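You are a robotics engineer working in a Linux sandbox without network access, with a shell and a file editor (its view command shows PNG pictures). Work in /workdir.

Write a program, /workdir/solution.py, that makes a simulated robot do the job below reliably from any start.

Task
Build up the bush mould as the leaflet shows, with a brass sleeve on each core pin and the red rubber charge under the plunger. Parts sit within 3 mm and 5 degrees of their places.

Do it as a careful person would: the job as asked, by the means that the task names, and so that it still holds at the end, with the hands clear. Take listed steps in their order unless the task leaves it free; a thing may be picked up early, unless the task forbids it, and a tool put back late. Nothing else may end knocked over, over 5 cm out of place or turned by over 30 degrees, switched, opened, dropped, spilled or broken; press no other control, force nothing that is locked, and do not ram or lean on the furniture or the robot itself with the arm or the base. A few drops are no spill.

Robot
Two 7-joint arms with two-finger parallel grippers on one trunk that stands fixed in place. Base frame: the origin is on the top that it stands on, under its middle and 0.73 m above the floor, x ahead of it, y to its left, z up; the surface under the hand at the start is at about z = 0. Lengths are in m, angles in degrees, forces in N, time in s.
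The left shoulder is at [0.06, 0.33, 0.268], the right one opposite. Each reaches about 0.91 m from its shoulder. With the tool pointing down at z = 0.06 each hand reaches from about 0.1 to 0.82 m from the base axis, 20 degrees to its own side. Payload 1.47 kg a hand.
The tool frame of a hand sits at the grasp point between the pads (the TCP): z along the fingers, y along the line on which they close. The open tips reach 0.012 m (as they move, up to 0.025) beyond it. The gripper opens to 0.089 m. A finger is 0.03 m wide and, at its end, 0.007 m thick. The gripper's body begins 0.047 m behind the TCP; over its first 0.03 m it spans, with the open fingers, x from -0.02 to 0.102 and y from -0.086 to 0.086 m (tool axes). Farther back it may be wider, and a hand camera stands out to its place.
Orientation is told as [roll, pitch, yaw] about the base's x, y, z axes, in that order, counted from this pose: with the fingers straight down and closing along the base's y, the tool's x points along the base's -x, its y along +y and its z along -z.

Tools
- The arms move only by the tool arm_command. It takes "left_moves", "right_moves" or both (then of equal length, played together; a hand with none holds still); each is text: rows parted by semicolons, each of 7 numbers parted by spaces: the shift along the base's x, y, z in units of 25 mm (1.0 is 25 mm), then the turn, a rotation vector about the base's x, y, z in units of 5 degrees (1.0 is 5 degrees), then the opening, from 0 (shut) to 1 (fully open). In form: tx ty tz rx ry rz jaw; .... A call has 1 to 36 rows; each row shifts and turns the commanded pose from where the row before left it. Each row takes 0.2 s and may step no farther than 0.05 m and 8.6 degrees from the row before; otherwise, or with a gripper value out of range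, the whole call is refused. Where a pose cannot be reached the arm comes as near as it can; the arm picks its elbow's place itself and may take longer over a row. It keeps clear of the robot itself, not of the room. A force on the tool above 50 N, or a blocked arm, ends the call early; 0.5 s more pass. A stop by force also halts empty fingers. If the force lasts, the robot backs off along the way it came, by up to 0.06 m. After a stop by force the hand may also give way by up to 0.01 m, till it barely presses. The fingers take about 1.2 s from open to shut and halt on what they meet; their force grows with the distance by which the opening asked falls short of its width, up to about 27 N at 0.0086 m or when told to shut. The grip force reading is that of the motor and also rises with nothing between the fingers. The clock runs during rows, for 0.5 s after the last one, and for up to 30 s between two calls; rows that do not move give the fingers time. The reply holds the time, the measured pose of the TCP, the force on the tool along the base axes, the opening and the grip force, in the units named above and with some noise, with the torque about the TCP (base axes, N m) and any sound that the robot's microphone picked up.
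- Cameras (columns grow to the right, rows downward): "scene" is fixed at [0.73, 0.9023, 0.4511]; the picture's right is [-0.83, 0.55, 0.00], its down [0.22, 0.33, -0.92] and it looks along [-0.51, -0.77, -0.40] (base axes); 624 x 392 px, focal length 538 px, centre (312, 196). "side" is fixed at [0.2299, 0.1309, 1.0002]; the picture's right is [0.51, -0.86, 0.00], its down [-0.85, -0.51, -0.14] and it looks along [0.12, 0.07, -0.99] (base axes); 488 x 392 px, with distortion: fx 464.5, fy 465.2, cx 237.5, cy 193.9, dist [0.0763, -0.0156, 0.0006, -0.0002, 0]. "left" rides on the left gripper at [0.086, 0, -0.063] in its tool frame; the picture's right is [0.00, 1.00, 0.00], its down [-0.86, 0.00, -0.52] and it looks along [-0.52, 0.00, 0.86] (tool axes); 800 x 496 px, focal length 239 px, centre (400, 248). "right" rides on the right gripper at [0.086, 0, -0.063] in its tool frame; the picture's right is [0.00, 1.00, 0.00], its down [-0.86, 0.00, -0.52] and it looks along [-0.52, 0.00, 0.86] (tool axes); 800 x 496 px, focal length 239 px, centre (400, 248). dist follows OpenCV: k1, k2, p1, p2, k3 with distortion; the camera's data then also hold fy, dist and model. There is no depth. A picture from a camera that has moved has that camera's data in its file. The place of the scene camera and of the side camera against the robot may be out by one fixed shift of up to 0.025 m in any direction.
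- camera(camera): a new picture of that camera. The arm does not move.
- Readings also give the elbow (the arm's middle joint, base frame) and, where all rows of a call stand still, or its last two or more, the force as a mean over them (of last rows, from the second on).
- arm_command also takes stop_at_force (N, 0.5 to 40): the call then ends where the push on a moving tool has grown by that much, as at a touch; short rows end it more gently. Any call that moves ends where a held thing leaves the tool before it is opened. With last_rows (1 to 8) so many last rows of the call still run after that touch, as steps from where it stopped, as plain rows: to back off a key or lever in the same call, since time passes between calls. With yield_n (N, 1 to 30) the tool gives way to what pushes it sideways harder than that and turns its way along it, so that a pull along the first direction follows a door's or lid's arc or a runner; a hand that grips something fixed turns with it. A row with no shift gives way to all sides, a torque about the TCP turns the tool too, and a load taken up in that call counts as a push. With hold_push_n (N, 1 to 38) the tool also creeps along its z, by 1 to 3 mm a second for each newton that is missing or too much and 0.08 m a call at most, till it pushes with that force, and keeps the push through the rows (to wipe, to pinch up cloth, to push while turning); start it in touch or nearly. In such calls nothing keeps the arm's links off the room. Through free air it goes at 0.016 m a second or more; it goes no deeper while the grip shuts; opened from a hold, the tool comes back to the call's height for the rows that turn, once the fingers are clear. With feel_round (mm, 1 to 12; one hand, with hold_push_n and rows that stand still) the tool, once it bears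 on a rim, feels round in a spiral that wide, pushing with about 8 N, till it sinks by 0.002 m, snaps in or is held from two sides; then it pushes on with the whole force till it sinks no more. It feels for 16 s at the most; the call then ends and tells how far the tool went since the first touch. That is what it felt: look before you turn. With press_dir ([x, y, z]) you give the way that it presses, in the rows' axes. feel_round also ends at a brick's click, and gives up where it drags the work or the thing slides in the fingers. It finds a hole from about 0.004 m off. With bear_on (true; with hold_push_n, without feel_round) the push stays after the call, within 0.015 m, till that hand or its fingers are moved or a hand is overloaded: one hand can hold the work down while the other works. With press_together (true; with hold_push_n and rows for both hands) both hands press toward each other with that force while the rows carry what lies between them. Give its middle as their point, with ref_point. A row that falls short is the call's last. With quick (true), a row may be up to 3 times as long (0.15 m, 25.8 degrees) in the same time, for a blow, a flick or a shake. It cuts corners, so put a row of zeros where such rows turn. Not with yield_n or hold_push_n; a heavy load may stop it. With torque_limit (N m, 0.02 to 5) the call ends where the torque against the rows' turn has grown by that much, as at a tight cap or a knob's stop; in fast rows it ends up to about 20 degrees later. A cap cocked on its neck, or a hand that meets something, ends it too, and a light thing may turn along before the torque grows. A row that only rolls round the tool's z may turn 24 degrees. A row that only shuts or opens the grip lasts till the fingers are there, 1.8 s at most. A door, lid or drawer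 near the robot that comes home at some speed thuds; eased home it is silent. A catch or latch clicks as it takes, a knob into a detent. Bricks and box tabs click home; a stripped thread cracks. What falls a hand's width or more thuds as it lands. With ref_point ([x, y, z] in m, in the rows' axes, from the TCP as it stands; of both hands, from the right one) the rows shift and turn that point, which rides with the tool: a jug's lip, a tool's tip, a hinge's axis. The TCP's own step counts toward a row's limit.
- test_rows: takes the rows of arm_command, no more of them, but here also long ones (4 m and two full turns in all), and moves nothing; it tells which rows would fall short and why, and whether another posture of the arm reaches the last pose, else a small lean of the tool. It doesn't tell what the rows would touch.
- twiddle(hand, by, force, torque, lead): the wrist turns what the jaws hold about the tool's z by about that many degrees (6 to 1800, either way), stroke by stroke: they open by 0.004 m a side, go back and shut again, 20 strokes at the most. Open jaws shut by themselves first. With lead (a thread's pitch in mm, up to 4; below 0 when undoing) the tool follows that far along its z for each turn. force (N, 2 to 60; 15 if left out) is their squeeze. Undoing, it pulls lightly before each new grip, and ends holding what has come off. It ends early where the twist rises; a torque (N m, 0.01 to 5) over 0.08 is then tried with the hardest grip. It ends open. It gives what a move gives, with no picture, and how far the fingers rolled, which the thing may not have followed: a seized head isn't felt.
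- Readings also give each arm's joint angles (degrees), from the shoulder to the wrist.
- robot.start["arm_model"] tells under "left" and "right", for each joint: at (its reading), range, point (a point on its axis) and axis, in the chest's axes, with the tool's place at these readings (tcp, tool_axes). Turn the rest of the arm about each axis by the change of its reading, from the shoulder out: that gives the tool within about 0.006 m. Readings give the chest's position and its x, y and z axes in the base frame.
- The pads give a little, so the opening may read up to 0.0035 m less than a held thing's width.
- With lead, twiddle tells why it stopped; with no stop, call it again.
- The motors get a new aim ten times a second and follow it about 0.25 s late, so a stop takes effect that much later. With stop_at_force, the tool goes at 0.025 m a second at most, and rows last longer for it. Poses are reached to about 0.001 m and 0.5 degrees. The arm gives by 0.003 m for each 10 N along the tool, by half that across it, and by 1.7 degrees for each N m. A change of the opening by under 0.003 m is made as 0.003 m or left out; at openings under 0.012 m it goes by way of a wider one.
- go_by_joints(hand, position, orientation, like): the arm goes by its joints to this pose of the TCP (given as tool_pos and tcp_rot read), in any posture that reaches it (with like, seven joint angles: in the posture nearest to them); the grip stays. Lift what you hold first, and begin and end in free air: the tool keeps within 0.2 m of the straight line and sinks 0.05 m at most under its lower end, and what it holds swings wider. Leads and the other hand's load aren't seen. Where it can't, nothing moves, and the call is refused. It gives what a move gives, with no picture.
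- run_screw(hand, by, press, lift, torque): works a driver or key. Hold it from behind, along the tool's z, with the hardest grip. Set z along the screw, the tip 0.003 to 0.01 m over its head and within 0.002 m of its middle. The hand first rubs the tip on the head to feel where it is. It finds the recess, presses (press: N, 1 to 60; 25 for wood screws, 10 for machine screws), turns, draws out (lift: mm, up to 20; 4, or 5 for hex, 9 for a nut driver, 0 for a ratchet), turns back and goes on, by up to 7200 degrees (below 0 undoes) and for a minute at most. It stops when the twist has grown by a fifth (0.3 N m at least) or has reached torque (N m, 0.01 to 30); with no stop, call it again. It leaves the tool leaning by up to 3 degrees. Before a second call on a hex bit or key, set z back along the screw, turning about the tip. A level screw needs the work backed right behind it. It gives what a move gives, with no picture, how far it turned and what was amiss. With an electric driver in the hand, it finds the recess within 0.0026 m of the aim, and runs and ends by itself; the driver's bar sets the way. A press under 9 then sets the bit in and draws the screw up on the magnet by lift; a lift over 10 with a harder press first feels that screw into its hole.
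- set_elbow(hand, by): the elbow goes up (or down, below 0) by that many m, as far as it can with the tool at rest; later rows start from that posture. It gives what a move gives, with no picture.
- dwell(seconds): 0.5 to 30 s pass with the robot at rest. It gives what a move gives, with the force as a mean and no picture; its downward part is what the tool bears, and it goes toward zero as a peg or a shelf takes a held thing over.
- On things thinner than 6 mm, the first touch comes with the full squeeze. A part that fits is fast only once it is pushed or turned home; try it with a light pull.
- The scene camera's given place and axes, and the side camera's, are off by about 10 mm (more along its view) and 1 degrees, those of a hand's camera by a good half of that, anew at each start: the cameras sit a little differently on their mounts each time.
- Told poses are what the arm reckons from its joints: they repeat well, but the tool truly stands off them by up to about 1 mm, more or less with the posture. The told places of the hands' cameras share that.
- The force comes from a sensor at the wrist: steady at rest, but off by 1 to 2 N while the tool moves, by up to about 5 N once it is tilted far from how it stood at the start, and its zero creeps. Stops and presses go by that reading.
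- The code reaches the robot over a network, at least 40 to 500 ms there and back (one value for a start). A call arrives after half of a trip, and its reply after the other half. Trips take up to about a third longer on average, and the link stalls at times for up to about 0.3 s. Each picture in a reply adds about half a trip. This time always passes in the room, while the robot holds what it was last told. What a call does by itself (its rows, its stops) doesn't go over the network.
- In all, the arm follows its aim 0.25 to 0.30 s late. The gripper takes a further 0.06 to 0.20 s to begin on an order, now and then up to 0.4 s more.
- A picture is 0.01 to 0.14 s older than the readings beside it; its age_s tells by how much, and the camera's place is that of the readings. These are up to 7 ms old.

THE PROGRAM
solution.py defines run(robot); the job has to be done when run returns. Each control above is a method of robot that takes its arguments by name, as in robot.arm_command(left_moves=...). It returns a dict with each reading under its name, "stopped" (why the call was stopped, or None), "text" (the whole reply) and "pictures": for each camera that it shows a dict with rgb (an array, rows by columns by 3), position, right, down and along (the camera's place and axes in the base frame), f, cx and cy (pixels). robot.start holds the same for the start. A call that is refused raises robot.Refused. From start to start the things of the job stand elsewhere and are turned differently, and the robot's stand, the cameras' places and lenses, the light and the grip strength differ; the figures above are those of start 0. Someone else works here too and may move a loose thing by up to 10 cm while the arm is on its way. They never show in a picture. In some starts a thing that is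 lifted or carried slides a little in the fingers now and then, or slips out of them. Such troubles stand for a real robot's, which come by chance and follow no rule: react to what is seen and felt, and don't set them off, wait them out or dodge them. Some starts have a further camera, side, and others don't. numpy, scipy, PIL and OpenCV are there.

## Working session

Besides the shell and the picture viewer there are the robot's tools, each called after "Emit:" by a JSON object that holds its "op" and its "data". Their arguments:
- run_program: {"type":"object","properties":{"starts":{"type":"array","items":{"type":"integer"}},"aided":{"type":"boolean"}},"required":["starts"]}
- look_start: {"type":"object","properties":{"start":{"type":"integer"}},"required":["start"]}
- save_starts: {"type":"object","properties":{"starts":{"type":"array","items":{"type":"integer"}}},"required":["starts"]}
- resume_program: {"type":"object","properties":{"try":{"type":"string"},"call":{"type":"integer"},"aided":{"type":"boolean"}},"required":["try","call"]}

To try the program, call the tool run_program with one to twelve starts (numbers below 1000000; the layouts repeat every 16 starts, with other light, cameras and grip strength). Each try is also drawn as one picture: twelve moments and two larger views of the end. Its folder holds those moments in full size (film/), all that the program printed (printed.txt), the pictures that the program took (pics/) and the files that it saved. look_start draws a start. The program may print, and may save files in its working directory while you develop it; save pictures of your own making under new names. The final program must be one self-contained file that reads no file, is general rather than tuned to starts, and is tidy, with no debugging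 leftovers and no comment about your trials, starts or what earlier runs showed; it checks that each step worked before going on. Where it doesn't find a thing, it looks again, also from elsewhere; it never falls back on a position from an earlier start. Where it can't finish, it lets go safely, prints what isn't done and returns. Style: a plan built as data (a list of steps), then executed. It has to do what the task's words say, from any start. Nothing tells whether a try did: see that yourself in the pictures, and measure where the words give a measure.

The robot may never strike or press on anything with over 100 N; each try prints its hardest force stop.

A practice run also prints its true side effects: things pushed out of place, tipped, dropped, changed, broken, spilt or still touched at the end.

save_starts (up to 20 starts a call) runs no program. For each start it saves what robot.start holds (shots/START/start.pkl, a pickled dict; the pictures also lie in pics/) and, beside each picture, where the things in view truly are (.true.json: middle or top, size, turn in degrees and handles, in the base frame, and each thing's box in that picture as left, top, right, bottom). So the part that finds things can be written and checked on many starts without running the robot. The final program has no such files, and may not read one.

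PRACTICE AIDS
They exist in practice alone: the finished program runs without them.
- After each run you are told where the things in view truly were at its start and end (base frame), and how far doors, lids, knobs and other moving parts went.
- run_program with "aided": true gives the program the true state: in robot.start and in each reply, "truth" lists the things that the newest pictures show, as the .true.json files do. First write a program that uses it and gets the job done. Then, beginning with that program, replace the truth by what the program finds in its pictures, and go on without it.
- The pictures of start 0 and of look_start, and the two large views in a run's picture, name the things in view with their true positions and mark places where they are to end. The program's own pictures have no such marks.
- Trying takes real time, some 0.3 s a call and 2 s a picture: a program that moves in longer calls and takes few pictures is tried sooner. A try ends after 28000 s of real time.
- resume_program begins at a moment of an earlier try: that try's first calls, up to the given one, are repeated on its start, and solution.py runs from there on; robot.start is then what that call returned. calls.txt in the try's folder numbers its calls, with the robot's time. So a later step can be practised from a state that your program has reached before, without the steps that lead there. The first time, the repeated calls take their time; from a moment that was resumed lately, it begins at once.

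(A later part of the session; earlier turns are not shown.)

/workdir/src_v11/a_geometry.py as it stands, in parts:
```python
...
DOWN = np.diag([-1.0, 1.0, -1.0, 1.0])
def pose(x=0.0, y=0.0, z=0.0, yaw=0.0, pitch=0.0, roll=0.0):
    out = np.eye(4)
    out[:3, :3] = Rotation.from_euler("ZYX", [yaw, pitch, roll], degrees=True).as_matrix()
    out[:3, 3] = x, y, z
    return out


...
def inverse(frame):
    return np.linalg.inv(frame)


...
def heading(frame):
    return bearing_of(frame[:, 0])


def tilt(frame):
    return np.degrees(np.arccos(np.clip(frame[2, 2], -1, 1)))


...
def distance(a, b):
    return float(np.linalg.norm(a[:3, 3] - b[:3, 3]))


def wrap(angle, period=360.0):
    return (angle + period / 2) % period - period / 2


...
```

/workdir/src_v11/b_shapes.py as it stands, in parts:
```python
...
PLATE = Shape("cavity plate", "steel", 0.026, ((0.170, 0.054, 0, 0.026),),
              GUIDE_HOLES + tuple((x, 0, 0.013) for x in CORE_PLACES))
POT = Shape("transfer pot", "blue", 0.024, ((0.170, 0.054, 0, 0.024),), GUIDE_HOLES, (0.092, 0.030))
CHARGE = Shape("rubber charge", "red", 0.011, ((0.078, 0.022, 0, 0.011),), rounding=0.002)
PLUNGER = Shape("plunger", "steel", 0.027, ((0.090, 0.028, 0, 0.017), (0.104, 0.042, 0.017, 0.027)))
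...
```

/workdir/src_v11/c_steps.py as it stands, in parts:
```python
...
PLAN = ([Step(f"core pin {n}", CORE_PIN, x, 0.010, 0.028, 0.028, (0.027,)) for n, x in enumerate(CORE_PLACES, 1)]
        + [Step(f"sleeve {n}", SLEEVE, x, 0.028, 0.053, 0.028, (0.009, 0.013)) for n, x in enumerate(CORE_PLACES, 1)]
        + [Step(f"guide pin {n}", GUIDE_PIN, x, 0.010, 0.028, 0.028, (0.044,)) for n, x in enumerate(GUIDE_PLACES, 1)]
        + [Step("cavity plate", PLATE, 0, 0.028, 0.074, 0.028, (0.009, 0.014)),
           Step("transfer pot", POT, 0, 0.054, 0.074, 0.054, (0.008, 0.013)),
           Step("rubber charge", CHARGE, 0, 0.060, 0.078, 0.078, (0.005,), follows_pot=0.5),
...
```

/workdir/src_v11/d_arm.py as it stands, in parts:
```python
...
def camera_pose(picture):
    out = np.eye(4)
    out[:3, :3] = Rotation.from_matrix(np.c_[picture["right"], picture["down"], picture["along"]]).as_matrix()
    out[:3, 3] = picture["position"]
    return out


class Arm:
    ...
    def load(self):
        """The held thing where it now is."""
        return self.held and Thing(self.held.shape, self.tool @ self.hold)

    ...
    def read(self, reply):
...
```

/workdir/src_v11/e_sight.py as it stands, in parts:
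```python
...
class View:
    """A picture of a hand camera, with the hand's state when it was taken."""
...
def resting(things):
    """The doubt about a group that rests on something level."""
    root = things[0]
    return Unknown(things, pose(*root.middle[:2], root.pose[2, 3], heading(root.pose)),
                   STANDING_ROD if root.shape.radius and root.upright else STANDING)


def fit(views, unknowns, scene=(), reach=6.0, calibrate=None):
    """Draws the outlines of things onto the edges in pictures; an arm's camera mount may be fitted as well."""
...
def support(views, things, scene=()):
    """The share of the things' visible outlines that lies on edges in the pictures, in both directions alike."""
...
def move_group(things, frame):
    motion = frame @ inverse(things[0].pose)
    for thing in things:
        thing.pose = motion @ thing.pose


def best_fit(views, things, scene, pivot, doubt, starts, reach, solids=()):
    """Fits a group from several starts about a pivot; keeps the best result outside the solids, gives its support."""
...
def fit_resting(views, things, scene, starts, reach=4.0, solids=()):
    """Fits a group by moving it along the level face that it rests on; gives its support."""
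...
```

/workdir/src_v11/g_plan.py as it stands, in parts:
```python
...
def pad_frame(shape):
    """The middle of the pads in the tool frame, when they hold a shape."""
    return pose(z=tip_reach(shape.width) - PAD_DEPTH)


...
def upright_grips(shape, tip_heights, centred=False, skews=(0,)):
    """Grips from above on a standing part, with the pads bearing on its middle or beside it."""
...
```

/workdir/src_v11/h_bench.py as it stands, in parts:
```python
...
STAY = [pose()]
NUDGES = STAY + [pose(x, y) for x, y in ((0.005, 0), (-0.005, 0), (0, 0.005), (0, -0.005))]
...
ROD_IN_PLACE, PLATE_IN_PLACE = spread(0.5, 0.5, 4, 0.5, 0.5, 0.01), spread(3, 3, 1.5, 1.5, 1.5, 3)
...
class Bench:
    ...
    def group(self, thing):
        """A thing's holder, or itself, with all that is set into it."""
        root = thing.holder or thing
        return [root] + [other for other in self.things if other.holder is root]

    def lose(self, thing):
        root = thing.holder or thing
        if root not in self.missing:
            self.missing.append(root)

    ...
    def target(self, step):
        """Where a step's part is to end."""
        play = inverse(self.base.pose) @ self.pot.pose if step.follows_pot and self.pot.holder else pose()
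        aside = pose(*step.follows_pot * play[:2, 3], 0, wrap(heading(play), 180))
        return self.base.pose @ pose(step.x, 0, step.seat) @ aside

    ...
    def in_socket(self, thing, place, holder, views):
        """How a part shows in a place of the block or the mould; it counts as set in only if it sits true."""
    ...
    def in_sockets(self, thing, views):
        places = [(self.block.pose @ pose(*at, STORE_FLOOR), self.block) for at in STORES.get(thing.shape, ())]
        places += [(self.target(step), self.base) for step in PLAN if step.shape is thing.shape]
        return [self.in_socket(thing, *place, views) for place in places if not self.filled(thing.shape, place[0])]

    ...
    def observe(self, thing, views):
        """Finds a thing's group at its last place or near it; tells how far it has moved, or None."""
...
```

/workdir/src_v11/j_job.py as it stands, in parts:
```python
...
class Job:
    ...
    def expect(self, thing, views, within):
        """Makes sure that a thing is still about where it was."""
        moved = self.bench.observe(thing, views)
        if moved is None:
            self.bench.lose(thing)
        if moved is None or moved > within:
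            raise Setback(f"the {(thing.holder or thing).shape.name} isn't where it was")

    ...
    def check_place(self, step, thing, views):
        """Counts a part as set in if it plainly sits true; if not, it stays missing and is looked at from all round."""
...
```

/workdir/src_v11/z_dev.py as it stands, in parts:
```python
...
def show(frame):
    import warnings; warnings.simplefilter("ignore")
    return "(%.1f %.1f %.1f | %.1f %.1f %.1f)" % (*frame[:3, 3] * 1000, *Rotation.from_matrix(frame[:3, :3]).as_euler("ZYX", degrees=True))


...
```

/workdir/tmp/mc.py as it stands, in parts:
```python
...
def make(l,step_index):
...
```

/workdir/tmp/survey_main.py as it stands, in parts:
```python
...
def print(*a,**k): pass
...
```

```bash
cd /workdir && cmp solution.py tmp/final_v5.py && ls runs/053_start4003 runs/053_start4003/film && tail -95 runs/053_start4003/calls.txt | tr '\n' ';' && ls runs/053_start4003/pics/*.png | xargs -n1 basename | tail -34 | tr '\n' ' '
```

```text
runs/053_start4003:
calls.txt
film
film.png
pics
printed.txt
solution.py

runs/053_start4003/film:
00_0s.png
01_27s.png
02_85s.png
03_119s.png
04_156s.png
05_201s.png
06_255s.png
07_319s.png
08_398s.png
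09_528s.png
10_658s.png
11_787s.png
287 544.9 s arm_command;288 545.0 s camera;289 549.4 s arm_command;290 549.5 s camera;291 553.1 s arm_command;292 553.2 s camera;293 555.0 s arm_command;294 556.6 s arm_command;295 558.3 s arm_command;296 561.1 s arm_command;297 561.2 s camera;298 563.2 s arm_command;299 566.0 s arm_command;300 566.1 s camera;301 568.8 s arm_command;302 568.9 s camera;303 571.7 s arm_command;304 571.8 s camera;305 575.1 s arm_command;306 575.2 s camera;307 576.8 s arm_command;308 581.5 s arm_command;309 584.4 s arm_command;310 586.0 s arm_command;311 588.7 s arm_command;312 590.8 s arm_command;313 595.7 s arm_command;314 597.3 s arm_command;315 601.1 s arm_command;316 603.5 s arm_command;317 605.4 s arm_command;318 610.0 s arm_command;319 610.2 s camera;320 613.7 s arm_command;321 613.9 s camera;322 619.9 s arm_command;323 620.0 s camera;324 636.9 s arm_command;325 637.0 s camera;326 640.7 s arm_command;327 640.9 s camera;328 647.1 s arm_command;329 647.2 s camera;330 658.5 s arm_command;331 660.1 s arm_command;332 663.9 s arm_command;333 666.3 s arm_command;334 668.2 s arm_command;335 672.8 s arm_command;336 672.9 s camera;337 676.6 s arm_command;338 676.8 s camera;339 682.8 s arm_command;340 682.9 s camera;341 700.3 s arm_command;342 700.4 s camera;343 704.2 s arm_command;344 704.3 s camera;345 710.3 s arm_command;346 710.4 s camera;347 718.3 s arm_command;348 718.4 s camera;349 722.0 s arm_command;350 722.2 s camera;351 724.0 s arm_command;352 725.6 s arm_command;353 728.5 s arm_command;354 728.6 s camera;355 730.5 s arm_command;356 733.4 s arm_command;357 733.5 s camera;358 734.8 s set_elbow;359 739.8 s arm_command;360 739.9 s camera;361 741.4 s set_elbow;362 743.9 s arm_command;363 744.0 s camera;364 748.7 s arm_command;365 750.4 s arm_command;366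 750.5 s camera;367 752.6 s arm_command;368 754.2 s arm_command;369 757.0 s arm_command;370 759.8 s arm_command;371 761.6 s arm_command;372 763.0 s arm_command;373 765.7 s arm_command;374 765.8 s camera;375 770.4 s arm_command;376 770.5 s camera;377 774.3 s arm_command;378 774.4 s camera;379 780.6 s arm_command;380 780.7 s camera;381 787.0 s arm_command;320_left.png 322_left.png 324_left.png 326_left.png 328_left.png 330_left.png 336_left.png 339_left.png 341_left.png 343_left.png 345_left.png 359_left.png 361_left.png 364_left.png 366_left.png 368_left.png 370_left.png 378_left.png 380_left.png 382_left.png 385_left.png 387_left.png 389_left.png 391_left.png 393_left.png 397_left.png 400_left.png 404_left.png 407_left.png 410_left.png 418_left.png 420_left.png 422_left.png 425_left.png 
```

View /workdir/runs/053_start4003/film.png

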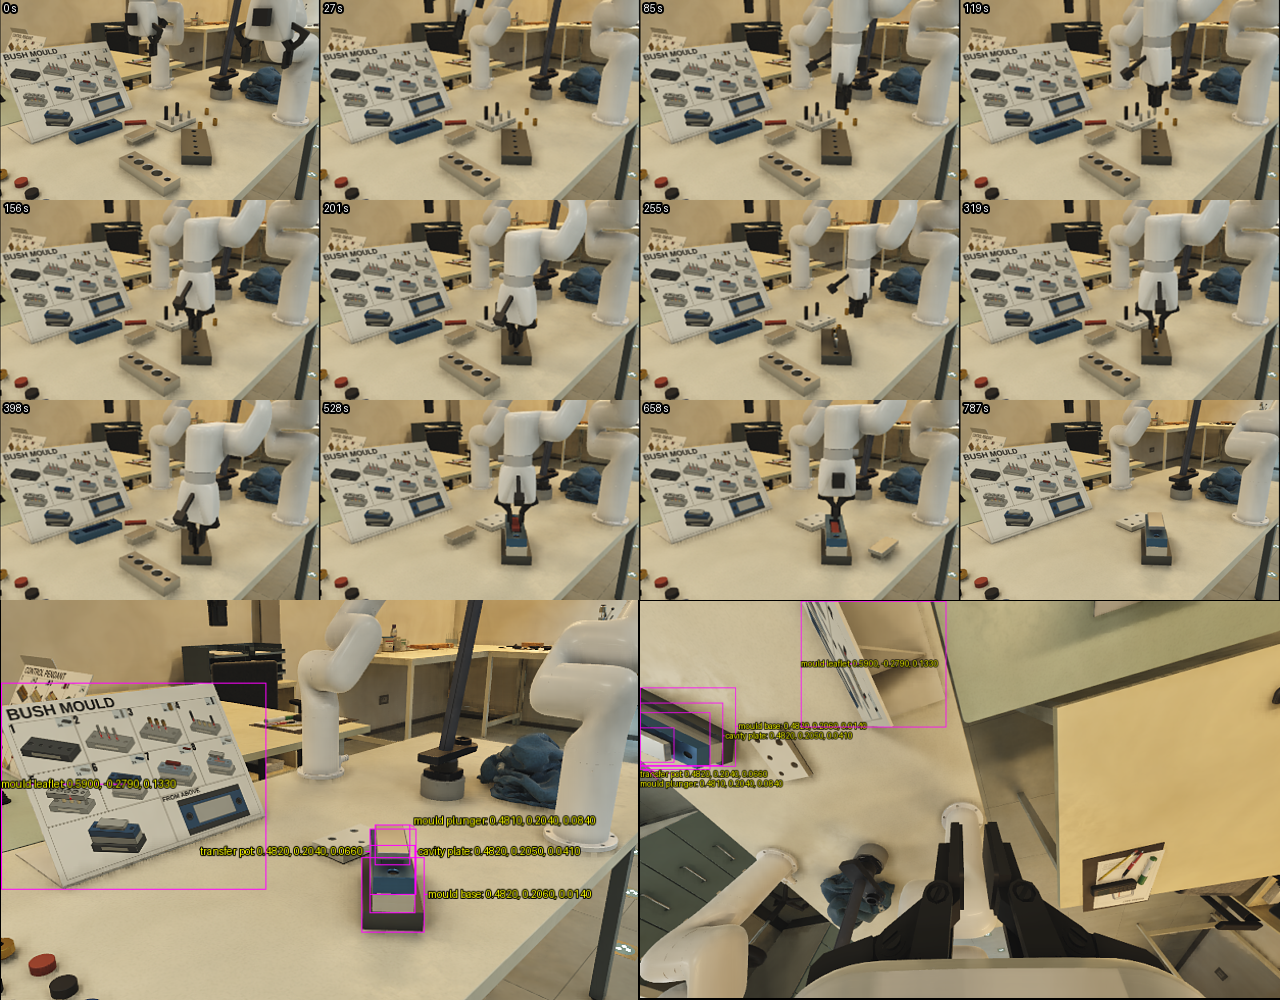

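View /workdir/runs/053_start4004/film.png

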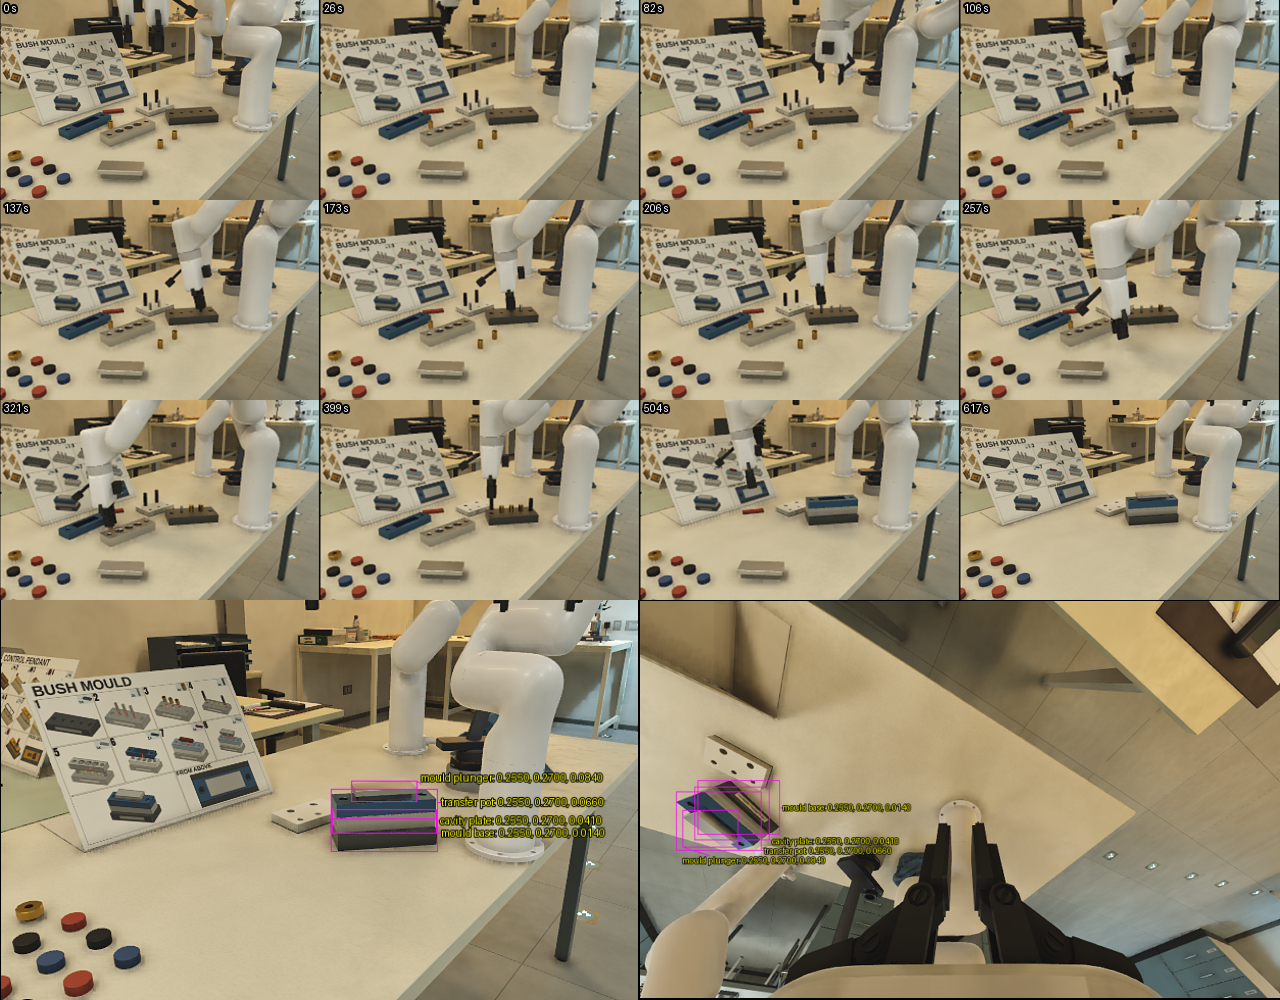

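```bash
cd /workdir && cat > tmp/c1.py <<'EOF'
exec(open('/workdir/tmp/mc2.py').read().split("if __name__=='__main__':\n    l=15")[0])
import json
RUN='/workdir/runs/053_start4003'
files=sorted((f for f in glob.glob(RUN+'/pics/*_left.json') if '/000_' not in f),key=lambda f:int(f.split('/')[-1].split('_')[0]))
cams=[(int(l.split()[0]),float(l.split()[1])) for l in open(RUN+'/calls.txt') if l[0].isdigit() and 'camera' in l]
job=make(3,0);b=job.bench;arm=job.hands.left;arm.opening=0.03
told=arm.mount.copy()
def view(i,opening=0.03):
    p=json.load(open(files[i]));p['rgb']=cv2.imread(files[i][:-4]+'png')[...,::-1].copy()
    arm.tool=camera_pose(p)@inverse(told);arm.opening=opening
    return View(p,arm)
V=[view(i,.053) for i in range(9,14)]
for reach in (10,3): fit(V,[resting([b.base])],b.scene,reach,arm)
print(len(files),len(cams),show(b.base.pose),support(V,[b.base],b.scene))
mount=arm.mount;job=make(3,10);b=job.bench
charge=next(t for t in b.things if t.shape is CHARGE)
if __name__=='__main__':
  ims=[]
  for i in range(len(files)-38,len(files)-4):
    v=view(i);base=pose(.482,.206,0,-140);move_group(b.group(b.base),base)
    sh=fit_resting([v],b.group(b.base),b.scene,STAY);place=b.target(PLAN[10]);charge.pose=place
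    s=best_fit([v],[charge],b.scene,place,PLATE_IN_PLACE,NUDGES,5.0)
    print(i,cams[i],files[i][-13:-10],'tool',show(inverse(base)@v.tool@DOWN),'mould %.2f'%sh,show(inverse(base)@b.base.pose),'charge %.2f'%s,show(inverse(place)@charge.pose))
EOF
python tmp/c1.py
python - <<'EOF'
import cv2,glob
f=[x for x in glob.glob('/workdir/runs/053_start4004/film/*') if '399s' in x][0];im=cv2.imread(f);h,w=im.shape[:2]
cv2.imwrite('/workdir/tmp/b.png',cv2.resize(im[int(h*.42):int(h*.7),int(w*.45):int(w*.75)],None,fx=4,fy=4,interpolation=cv2.INTER_CUBIC))
EOF
```

```text
137 137 (481.5 205.7 -0.0 | -140.4 -0.0 0.1) 0.9105077905083468
99 (272, 518.2) 309 tool (177.8 200.5 127.9 | -80.3 -0.1 0.0) mould 0.83 (0.5 -1.0 0.0 | -0.7 0.0 0.0) charge 0.08 (-0.0 5.0 0.0 | -0.0 0.0 -0.0)
100 (274, 521.9) 311 tool (2.5 0.7 132.3 | -0.5 0.0 0.1) mould 0.55 (1.4 0.1 0.0 | -0.4 0.0 0.0) charge 0.32 (-1.3 -0.8 0.0 | 0.9 -0.1 0.0)
101 (276, 524.1) 313 tool (2.4 0.9 120.0 | -1.1 0.0 0.1) mould 0.59 (1.0 2.0 0.0 | 0.0 0.0 -0.0) charge 0.38 (-0.4 0.7 -0.0 | -1.1 -0.0 -0.1)
102 (279, 528.1) 317 tool (2.5 1.0 105.9 | -0.5 0.0 0.1) mould 0.68 (1.2 1.8 -0.0 | -0.6 0.0 0.0) charge 0.59 (8.7 -1.0 0.7 | -1.7 0.3 -0.1)
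103 (282, 532.0) 320 tool (2.6 1.0 128.2 | -0.5 0.0 0.1) mould 0.62 (1.5 1.1 0.0 | 0.3 0.0 0.0) charge 0.79 (4.6 -0.2 -1.8 | -0.2 1.0 0.1)
104 (284, 534.9) 322 tool (63.3 15.6 225.2 | -56.9 0.0 0.1) mould 0.84 (1.0 0.8 0.0 | -0.5 0.0 0.0) charge 0.85 (0.3 -0.6 -0.0 | 0.5 0.0 0.0)
105 (286, 538.6) 324 tool (-48.4 39.7 206.2 | -146.8 -0.2 -0.0) mould 0.84 (1.4 1.2 0.0 | -0.5 0.0 0.0) charge 0.86 (0.1 -0.6 -0.1 | 0.5 -0.0 0.0)
106 (288, 545.0) 326 tool (52.4 -38.6 206.5 | 33.5 0.3 -0.1) mould 0.80 (1.0 1.3 0.0 | -0.6 0.0 0.0) charge 0.88 (0.7 -0.1 0.0 | 0.6 -0.1 0.0)
107 (290, 549.5) 328 tool (59.1 166.4 123.3 | -41.0 -0.2 0.4) mould 0.84 (0.8 -0.4 0.0 | -0.4 0.0 0.0) charge 0.84 (0.9 -0.0 0.2 | 0.3 0.0 -0.0)
108 (292, 553.2) 330 tool (57.5 167.4 64.7 | -41.0 0.1 0.0) mould 0.88 (0.5 -1.6 0.0 | -0.5 0.0 0.0) charge 0.00 (-0.0 0.0 -0.0 | 0.0 0.0 -0.0)
109 (297, 561.2) 336 tool (58.4 166.9 37.8 | -41.0 0.1 0.0) mould 0.78 (0.6 -2.2 0.0 | -0.4 0.0 0.0) charge 0.00 (0.0 -0.0 0.0 | -0.0 0.0 0.0)
110 (300, 566.1) 339 tool (58.4 166.4 135.5 | -40.7 0.1 -0.0) mould 0.87 (1.0 -0.3 -0.0 | -0.4 0.0 0.0) charge 0.84 (0.8 1.7 1.2 | 0.2 0.1 -0.1)
111 (302, 568.9) 341 tool (2.1 91.7 140.4 | -0.9 0.0 -0.2) mould 0.71 (1.6 0.9 0.0 | -0.4 0.0 0.0) charge 0.80 (0.0 0.0 1.0 | 0.4 0.0 0.0)
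112 (304, 571.8) 343 tool (1.4 -88.6 140.4 | -0.9 0.1 0.1) mould 0.73 (1.2 1.7 -0.0 | -0.7 0.0 0.0) charge 0.60 (4.1 -0.1 -0.1 | 0.5 -0.1 0.0)
113 (306, 575.2) 345 tool (-10.0 -139.4 135.5 | -39.9 0.1 0.2) mould 0.71 (0.6 0.9 0.0 | -0.3 0.0 0.0) charge 0.86 (1.0 0.3 0.5 | 0.1 -0.3 -0.0)
114 (319, 610.2) 359 tool (60.7 17.0 180.4 | -57.0 0.1 0.1) mould 0.83 (1.0 0.8 -0.0 | -0.5 0.0 0.0) charge 0.90 (2.8 -0.4 0.1 | 0.3 0.0 0.0)
115 (321, 613.9) 361 tool (-50.7 39.5 159.5 | -146.2 0.0 0.2) mould 0.76 (1.3 1.2 -0.0 | -0.5 0.0 0.0) charge 0.88 (2.4 -0.4 0.3 | 0.2 0.1 0.0)
116 (323, 620.0) 364 tool (49.2 -38.5 160.1 | 33.3 -0.1 0.1) mould 0.75 (1.1 1.2 0.0 | -0.8 0.0 0.0) charge 0.90 (3.0 0.1 0.2 | 0.6 -0.3 -0.0)
117 (325, 637.0) 366 tool (65.7 17.4 179.4 | -56.8 -0.2 -0.1) mould 0.82 (0.9 0.9 -0.0 | -0.5 0.0 0.0) charge 0.88 (2.9 -0.4 0.2 | 0.3 0.0 0.0)
118 (327, 640.9) 368 tool (-46.1 40.2 159.7 | -147.1 0.2 0.3) mould 0.75 (1.2 1.3 -0.0 | -0.5 0.0 0.0) charge 0.87 (2.4 -0.2 0.4 | 0.3 -0.0 0.1)
119 (329, 647.2) 370 tool (53.6 -38.1 160.1 | 32.8 0.1 -0.1) mould 0.75 (0.8 1.3 0.0 | -0.9 0.0 0.0) charge 0.90 (3.1 -0.1 0.3 | 0.6 -0.3 -0.0)
120 (336, 672.9) 378 tool (65.5 17.2 180.4 | -57.3 0.2 -0.1) mould 0.83 (0.9 0.9 0.0 | -0.5 0.0 0.0) charge 0.88 (2.5 -1.8 -0.3 | 0.3 0.1 -0.0)
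121 (338, 676.8) 380 tool (-46.3 40.2 160.7 | -146.5 0.0 0.2) mould 0.75 (1.2 1.0 0.0 | -0.5 0.0 0.0) charge 0.86 (2.3 -1.5 0.3 | 0.3 0.1 0.0)
122 (340, 682.9) 382 tool (53.9 -37.7 160.2 | 32.7 -0.3 0.3) mould 0.76 (1.3 1.6 0.0 | -0.8 0.0 0.0) charge 0.90 (3.0 -1.2 0.2 | 0.6 -0.3 0.0)
123 (342, 700.4) 385 tool (65.4 16.0 179.7 | -57.0 0.0 -0.2) mould 0.82 (0.8 0.8 0.0 | -0.5 0.0 0.0) charge 0.87 (2.5 -1.8 -0.3 | 0.4 0.1 -0.1)
124 (344, 704.3) 387 tool (-46.9 39.1 160.1 | -146.7 0.0 0.2) mould 0.75 (1.3 1.2 0.0 | -0.5 0.0 0.0) charge 0.87 (2.3 -1.5 0.2 | 0.4 -0.0 0.0)
125 (346, 710.4) 389 tool (54.0 -38.9 160.9 | 33.0 0.1 0.3) mould 0.76 (1.0 1.6 0.0 | -0.9 0.0 0.0) charge 0.90 (2.8 -1.3 0.5 | 0.8 -0.0 -0.1)
126 (348, 718.4) 391 tool (-9.3 -140.7 123.2 | -39.9 -0.2 0.1) mould 0.71 (0.5 0.8 0.0 | -0.3 0.0 0.0) charge 0.90 (3.1 -1.0 0.9 | 0.4 0.2 0.0)
127 (350, 722.2) 393 tool (-9.8 -139.0 64.8 | -40.0 0.0 -0.2) mould 0.70 (0.6 0.7 0.0 | -0.4 0.0 0.0) charge 0.00 (0.0 0.0 0.0 | 0.0 0.0 0.0)
128 (354, 728.6) 397 tool (-9.6 -140.5 38.1 | -40.4 -0.1 0.2) mould 0.72 (1.0 0.2 0.0 | -0.3 0.0 -0.0) charge 0.00 (0.0 -0.0 0.0 | -0.0 0.0 0.0)
129 (357, 733.5) 400 tool (-9.9 -140.3 136.2 | -40.4 -0.1 0.2) mould 0.72 (0.8 1.1 0.0 | -0.3 0.0 0.0) charge 0.89 (3.0 -0.9 1.0 | 0.3 0.1 -0.1)
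130 (360, 739.9) 404 tool (-0.1 -89.5 141.9 | 179.0 0.1 0.4) mould 0.69 (0.6 1.9 0.0 | -0.3 0.0 0.0) charge 0.84 (1.6 -1.0 -0.4 | 0.3 -0.1 -0.0)
131 (363, 744.0) 407 tool (1.1 90.4 140.7 | 179.3 0.1 -0.1) mould 0.71 (0.5 0.8 0.0 | -0.5 0.0 0.0) charge 0.81 (2.3 -1.6 -0.3 | 0.5 -0.2 0.0)
132 (366, 750.5) 410 tool (-0.1 0.7 128.5 | 179.3 0.2 -0.2) mould 0.43 (0.7 0.7 0.0 | 0.4 0.0 0.0) charge 0.21 (1.1 -0.1 -0.2 | -0.5 0.2 0.0)
```

View /workdir/tmp/b.png

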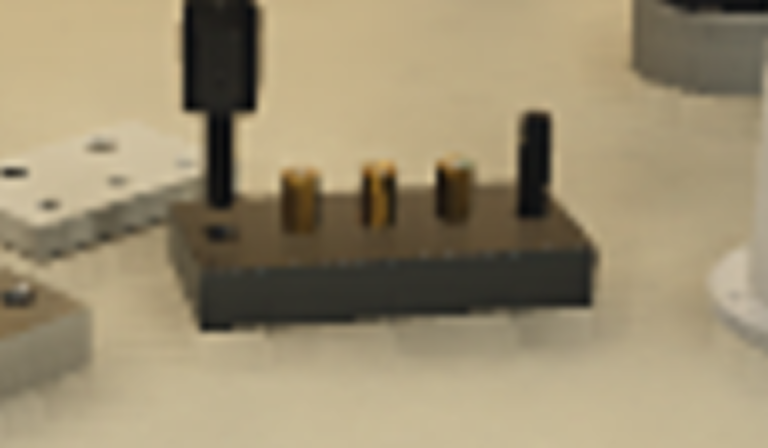

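```bash
cd /workdir && cat > tmp/c2.py <<'EOF'
exec(open('/workdir/tmp/c1.py').read().split("if __name__=='__main__':\n  ims")[0])
base=pose(.482,.206,0,-140)
for i in range(78,104): print(i,cams[i],show(inverse(base)@view(i).tool@DOWN))
EOF
python tmp/c2.py
```

```text
137 137 (481.5 205.7 -0.0 | -140.4 -0.0 0.1) 0.9105077905083468
78 (207, 397.9) (-68.7 0.2 80.3 | -30.5 -0.2 0.7)
79 (210, 402.6) (-68.8 0.7 124.7 | -30.5 -0.2 0.7)
80 (212, 406.9) (-141.6 124.4 123.7 | -133.6 0.1 0.3)
81 (214, 410.8) (-141.3 124.2 63.7 | -133.6 -0.3 0.0)
82 (217, 415.9) (-140.6 124.8 31.7 | -133.4 0.1 -0.0)
83 (220, 420.6) (-140.8 125.1 129.9 | -133.5 0.1 0.0)
84 (222, 425.8) (1.7 90.5 130.1 | -0.9 0.2 0.3)
85 (224, 428.8) (0.6 -89.1 130.0 | -0.6 -0.1 -0.1)
86 (227, 433.0) (0.7 1.0 117.2 | -0.5 0.2 0.1)
87 (235, 452.2) (0.4 1.0 103.7 | -0.5 0.1 0.1)
88 (238, 458.2) (91.8 319.1 123.4 | -45.2 -0.1 -0.1)
89 (240, 462.1) (91.7 319.1 60.9 | -45.2 0.2 0.2)
90 (244, 468.9) (91.6 318.7 30.2 | -45.2 0.2 0.2)
91 (247, 473.8) (91.7 318.7 128.6 | -45.2 0.1 0.2)
92 (249, 477.3) (2.8 90.2 129.0 | -0.7 0.1 0.0)
93 (251, 480.3) (1.6 -89.5 129.2 | -0.7 0.0 0.0)
94 (254, 484.8) (1.5 0.2 116.6 | -0.7 0.5 0.3)
95 (259, 496.1) (2.2 1.2 129.1 | -0.7 0.4 -0.2)
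96 (262, 501.6) (178.4 200.1 123.3 | -80.3 -0.1 0.0)
97 (264, 505.9) (178.5 200.5 47.8 | -80.3 -0.1 0.0)
98 (269, 513.3) (177.8 200.3 30.1 | -80.3 -0.1 0.0)
99 (272, 518.2) (177.8 200.5 127.9 | -80.3 -0.1 0.0)
100 (274, 521.9) (2.5 0.7 132.3 | -0.5 0.0 0.1)
101 (276, 524.1) (2.4 0.9 120.0 | -1.1 0.0 0.1)
102 (279, 528.1) (2.5 1.0 105.9 | -0.5 0.0 0.1)
103 (282, 532.0) (2.6 1.0 128.2 | -0.5 0.0 0.1)
```

```bash
cd /workdir && cat > tmp/c3.py <<'EOF'
exec(open('/workdir/tmp/c1.py').read().split("if __name__=='__main__':\n  ims")[0])
B0=pose(.4815,.2057,0,-140.4)
job=make(3,8);b=job.bench;move_group(b.group(b.base),B0)
plate,pot,charge,plunger=(next(t for t in b.things if t.shape is s) for s in (PLATE,POT,CHARGE,PLUNGER))
def held(i,thing,tips):
    v=view(i,thing.shape.width);g=upright_grips(thing.shape,(tips,),True)[0]
    arm.held=thing;arm.hold=pad_frame(thing.shape)@inverse(g.pads);thing.pose=v.tool@arm.hold;v.load=arm.load;return v
def say(tag): print('%-22s'%tag,'base',show(inverse(B0)@b.base.pose),'pot in base',show(inverse(b.base.pose)@pot.pose) if pot.holder else '','target',show(inverse(B0)@b.target(PLAN[10])),'charge',show(inverse(B0)@charge.pose) if distance(charge.pose,B0)<.1 else '',bool(charge.holder))
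def placed(step,thing,V):
    arm.held=None;thing.pose=b.target(step);b.lose(thing);job.check_place(step,thing,V);say('placed '+step.title)
job.expect(b.base,[held(i,plate,.009) for i in (84,85)],1);say('plate sides');arm.held=None
placed(PLAN[8],plate,[view(87,.063)])
job.expect(b.base,[held(i,pot,.008) for i in (92,93)],1);say('pot sides');arm.held=None
placed(PLAN[9],pot,[view(95,.063)])
for i in (100,101,102): job.expect(b.base,[held(i,charge,.005)],1);say(str(i))
arm.held=None
placed(PLAN[10],charge,[view(i,.031) for i in (103,104,105,106)])
V=[held(i,plunger,.014) for i in (111,112)];job.expect(b.base,V,1);say('plunger sides')
s=b.in_socket(charge,charge.pose,b.base,V);print('  check',show(inverse(B0)@s.pose),s.support)
for starts in [STAY]+[[n] for n in NUDGES[1:]]:
    keep=charge.pose;sh=best_fit(V,[charge],b.scene,keep,PLATE_IN_PLACE,starts,5.0);print('     ',show(inverse(B0)@charge.pose),round(sh,2),[round(support([v],[charge],b.scene),2) for v in V]);charge.pose=keep
SV=V;arm.held=None;plunger.pose=pose(.4,.3,0)
for ids in ((114,115,116),(117,118,119),(120,121,122),(123,124,125)):
    charge.holder=None;b.lose(charge);V=[view(i,.002) for i in ids];b.observe(b.base,V);say(str(ids))
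    for s in b.in_sockets(charge,V): print('  socket',show(inverse(B0)@s.pose),round(s.support,2),bool(s.holder))
EOF
python tmp/c3.py
```

```text
137 137 (481.5 205.7 -0.0 | -140.4 -0.0 0.1) 0.9105077905083468
plate sides            base (-0.1 0.2 -0.0 | -0.1 0.0 0.0) pot in base  target (-0.1 0.2 60.0 | -0.1 0.0 0.0) charge  False
placed cavity plate    base (0.7 0.3 -0.0 | 0.1 0.0 0.0) pot in base  target (0.7 0.3 60.0 | 0.1 0.0 0.0) charge  False
pot sides              base (0.7 0.2 -0.0 | 0.0 0.0 0.0) pot in base  target (0.7 0.2 60.0 | 0.0 0.0 0.0) charge  False
placed transfer pot    base (2.4 0.0 -0.0 | -0.0 0.0 0.0) pot in base (-1.7 1.5 54.0 | -0.0 0.0 0.0) target (1.6 0.8 60.0 | -0.1 0.0 0.0) charge  False
100                    base (2.5 0.3 -0.0 | 0.0 0.0 0.0) pot in base (-1.7 1.5 54.0 | -0.0 0.0 0.0) target (1.7 1.0 60.0 | -0.0 0.0 0.0) charge  False
101                    base (2.4 0.1 -0.0 | 0.0 0.0 0.0) pot in base (-1.7 1.5 54.0 | -0.0 0.0 0.0) target (1.5 0.9 60.0 | -0.0 0.0 0.0) charge (1.8 1.1 89.7 | -0.7 0.0 0.1) False
102                    base (2.3 0.4 -0.0 | -0.1 0.0 0.0) pot in base (-1.7 1.5 54.0 | -0.0 0.0 0.0) target (1.5 1.2 60.0 | -0.2 0.0 0.0) charge (1.9 1.2 75.6 | -0.1 0.0 0.1) False
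placed rubber charge   base (2.3 0.1 -0.0 | -0.0 0.0 0.0) pot in base (-1.7 1.5 54.0 | -0.0 0.0 0.0) target (1.5 0.8 60.0 | -0.1 0.0 0.0) charge (1.1 0.9 60.0 | 0.6 0.0 0.0) True
plunger sides          base (2.4 0.1 -0.0 | -0.0 0.0 0.0) pot in base (-1.7 1.5 54.0 | -0.0 0.0 0.0) target (1.6 0.9 60.0 | -0.1 0.0 0.0) charge (1.2 1.0 60.0 | 0.6 0.0 0.0) True
  check (1.1 0.9 60.0 | 0.4 0.0 0.0) 0.7821616192466292
      (1.1 0.9 60.9 | 0.4 0.0 -0.0) 0.78 [0.79, 0.73]
      (4.3 1.0 60.9 | 0.4 0.1 -0.0) 0.55 [0.47, 0.59]
      (-2.1 0.9 60.9 | 0.4 -0.0 -0.0) 0.34 [0.35, 0.31]
      (-0.7 0.9 60.9 | 0.4 -0.0 0.1) 0.59 [0.62, 0.52]
      (1.1 0.9 60.9 | 0.4 0.1 -0.1) 0.78 [0.8, 0.72]
(114, 115, 116)        base (2.3 -0.0 -0.0 | -0.0 0.0 0.0) pot in base (-1.7 1.5 54.0 | -0.0 0.0 0.0) target (1.4 0.7 60.0 | -0.0 0.0 0.0) charge (1.2 1.0 60.0 | 0.6 0.0 0.0) False
  socket (3.3 1.1 60.7 | 0.3 -0.1 0.0) 0.91 False
(117, 118, 119)        base (2.0 0.0 -0.0 | 0.0 0.0 0.0) pot in base (-1.7 1.5 54.0 | -0.0 0.0 0.0) target (1.2 0.8 60.0 | -0.0 0.0 0.0) charge (1.2 1.0 60.0 | 0.6 0.0 0.0) False
  socket (3.2 1.1 60.6 | 0.3 -0.0 -0.0) 0.91 False
(120, 121, 122)        base (2.2 -0.1 -0.0 | -0.0 0.0 0.0) pot in base (-1.7 1.5 54.0 | -0.0 0.0 0.0) target (1.3 0.7 60.0 | -0.1 0.0 0.0) charge (1.2 1.0 60.0 | 0.6 0.0 0.0) False
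  socket (3.1 0.0 61.0 | 0.3 -0.1 0.0) 0.86 False
(123, 124, 125)        base (2.1 0.1 -0.0 | -0.0 0.0 0.0) pot in base (-1.7 1.5 54.0 | -0.0 0.0 -0.0) target (1.3 0.8 60.0 | -0.1 0.0 0.0) charge (1.2 1.0 60.0 | 0.6 0.0 0.0) False
  socket (3.1 0.2 60.9 | 0.3 -0.1 0.0) 0.88 False
```

```bash
cd /workdir && cat > tmp/fr.py <<'EOF'
# replay helper for final (log-less) runs
exec(open('/workdir/tmp/mc2.py').read().split("if __name__=='__main__':\n    l=15")[0])
import json
class Final:
    def __init__(s,d):
        s.dir=d;s.start=int(d.split('start')[-1]);s.l=s.start%16
        s.files=sorted((f for f in glob.glob(d+'/pics/*_left.json') if '/000_' not in f),key=lambda f:int(f.split('/')[-1].split('_')[0]))
        job=make(s.l,0);b=job.bench;s.arm=arm=job.hands.left
        p0=json.load(open(s.files[0]))
        s.told=arm.mount.copy()
        s.tools=[camera_pose(json.load(open(f)))@inverse(s.told) for f in s.files]
        first=next(i for i in range(5,12) if s.tools[i][2,3]<0.3)
        V=[s.view(i,.053) for i in range(first,first+5)];best=(0,)
        known=b.base.pose
        for shift in [np.zeros(3), *0.012 * np.eye(3), *-0.012 * np.eye(3)]:
            arm.mount=s.told@pose(*shift);b.base.pose=known
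            for reach in (10,3): fit(V,[resting([b.base])],b.scene,reach,arm)
            sh=support(V,[b.base],b.scene)
            if sh>best[0]: best=sh,arm.mount,b.base.pose
            if sh>.7: break
        s.share,arm.mount,p=best;s.B0=pose(*p[:2,3],0,heading(p))
        s.rel=[inverse(s.B0)@t@DOWN for t in s.tools]
    def view(s,i,opening=0.03):
        p=json.load(open(s.files[i]));p['rgb']=cv2.imread(s.files[i][:-4]+'png')[...,::-1].copy()
        s.arm.tool=s.tools[i];s.arm.opening=opening
        return View(p,s.arm)
    def held(s,i,thing,tips):
        arm=s.arm;v=s.view(i,thing.shape.width);best=None
        g=upright_grips(thing.shape,(tips,),True)
        lean=np.degrees(np.arcsin(np.clip(v.tool[2,0],-1,1)))
        cands=[pad_frame(thing.shape)@inverse(x.pads) for x in g]
        arm.hold=min(cands,key=lambda h:tilt(v.tool@h));arm.held=thing;thing.pose=v.tool@arm.hold;v.load=arm.load;return v
    def sides(s):
        """indices of the pairs of side views (plate, pot, plunger...)"""
        y=[r[1,3] if abs(r[0,3])<.05 and .07<abs(r[1,3])<.11 and r[2,3]>.11 and abs(wrap(heading(r),180))<6 else 0 for r in s.rel]
        return [i for i in range(len(y)-2) if y[i]*y[i+1]<0 and i>40]
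RUNS=[d for d in sorted(glob.glob('/workdir/runs/04[89]_start*')+glob.glob('/workdir/runs/053_start*')) if 'start3010' not in d]
EOF
cat > tmp/c4.py <<'EOF'
exec(open('/workdir/tmp/fr.py').read())
out={}
for d in RUNS[int(sys.argv[1])::2]:
    F=Final(d);S=F.sides();n=len(F.files)
    over=[i for i in range(40,n-3) if np.hypot(*F.rel[i][:2,3])<.045 and F.rel[i][2,3]<.15 and all(F.rel[i+k][2,3]>.19 and np.hypot(*F.rel[i+k][:2,3])<.16 for k in (1,2))]
    print(F.start,'%.2f'%F.share,n,S,over,flush=True)
EOF
(python tmp/c4.py 0 > tmp/s0.txt 2>&1) & python tmp/c4.py 1 > tmp/s1.txt 2>&1; wait; sort tmp/s0.txt tmp/s1.txt
```

```text
3000 0.86 135 [88, 96, 115, 128] [107, 131]
3001 0.87 117 [83, 91, 110] [102, 113]
3002 0.88 118 [84, 92, 111] [103, 114]
3003 0.88 119 [82, 90, 109] [101, 115]
3004 0.88 132 [94, 102, 123] [115, 128]
3005 0.90 138 [97, 105, 129] [116, 134]
3006 0.88 145 [97, 114, 138] [130, 141]
3007 0.89 107 [92, 100] [103]
3008 0.89 151 [91, 110, 144] [121, 147]
3009 0.87 131 [92, 100, 124] [116, 127]
3011 0.89 140 [97, 105, 133] [125, 136]
3012 0.89 117 [82, 90, 109] [101]
3013 0.88 96 [92] []
3014 0.89 124 [90, 98, 117] [109, 120]
3015 0.88 110 [82, 103] [93, 106]
4000 0.90 118 [84, 92, 111] [103, 114]
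4001 0.87 123 [84, 92, 116] [108, 119]
4002 0.88 114 [107] [99]
4003 0.91 137 [84, 92, 111, 130] [103, 133]
4004 0.88 120 [86, 94, 113] [105]
4005 0.89 96 [92] []
4006 0.89 116 [82, 90, 109] [101, 112]
4007 0.89 112 [84, 103] [95, 108]
```

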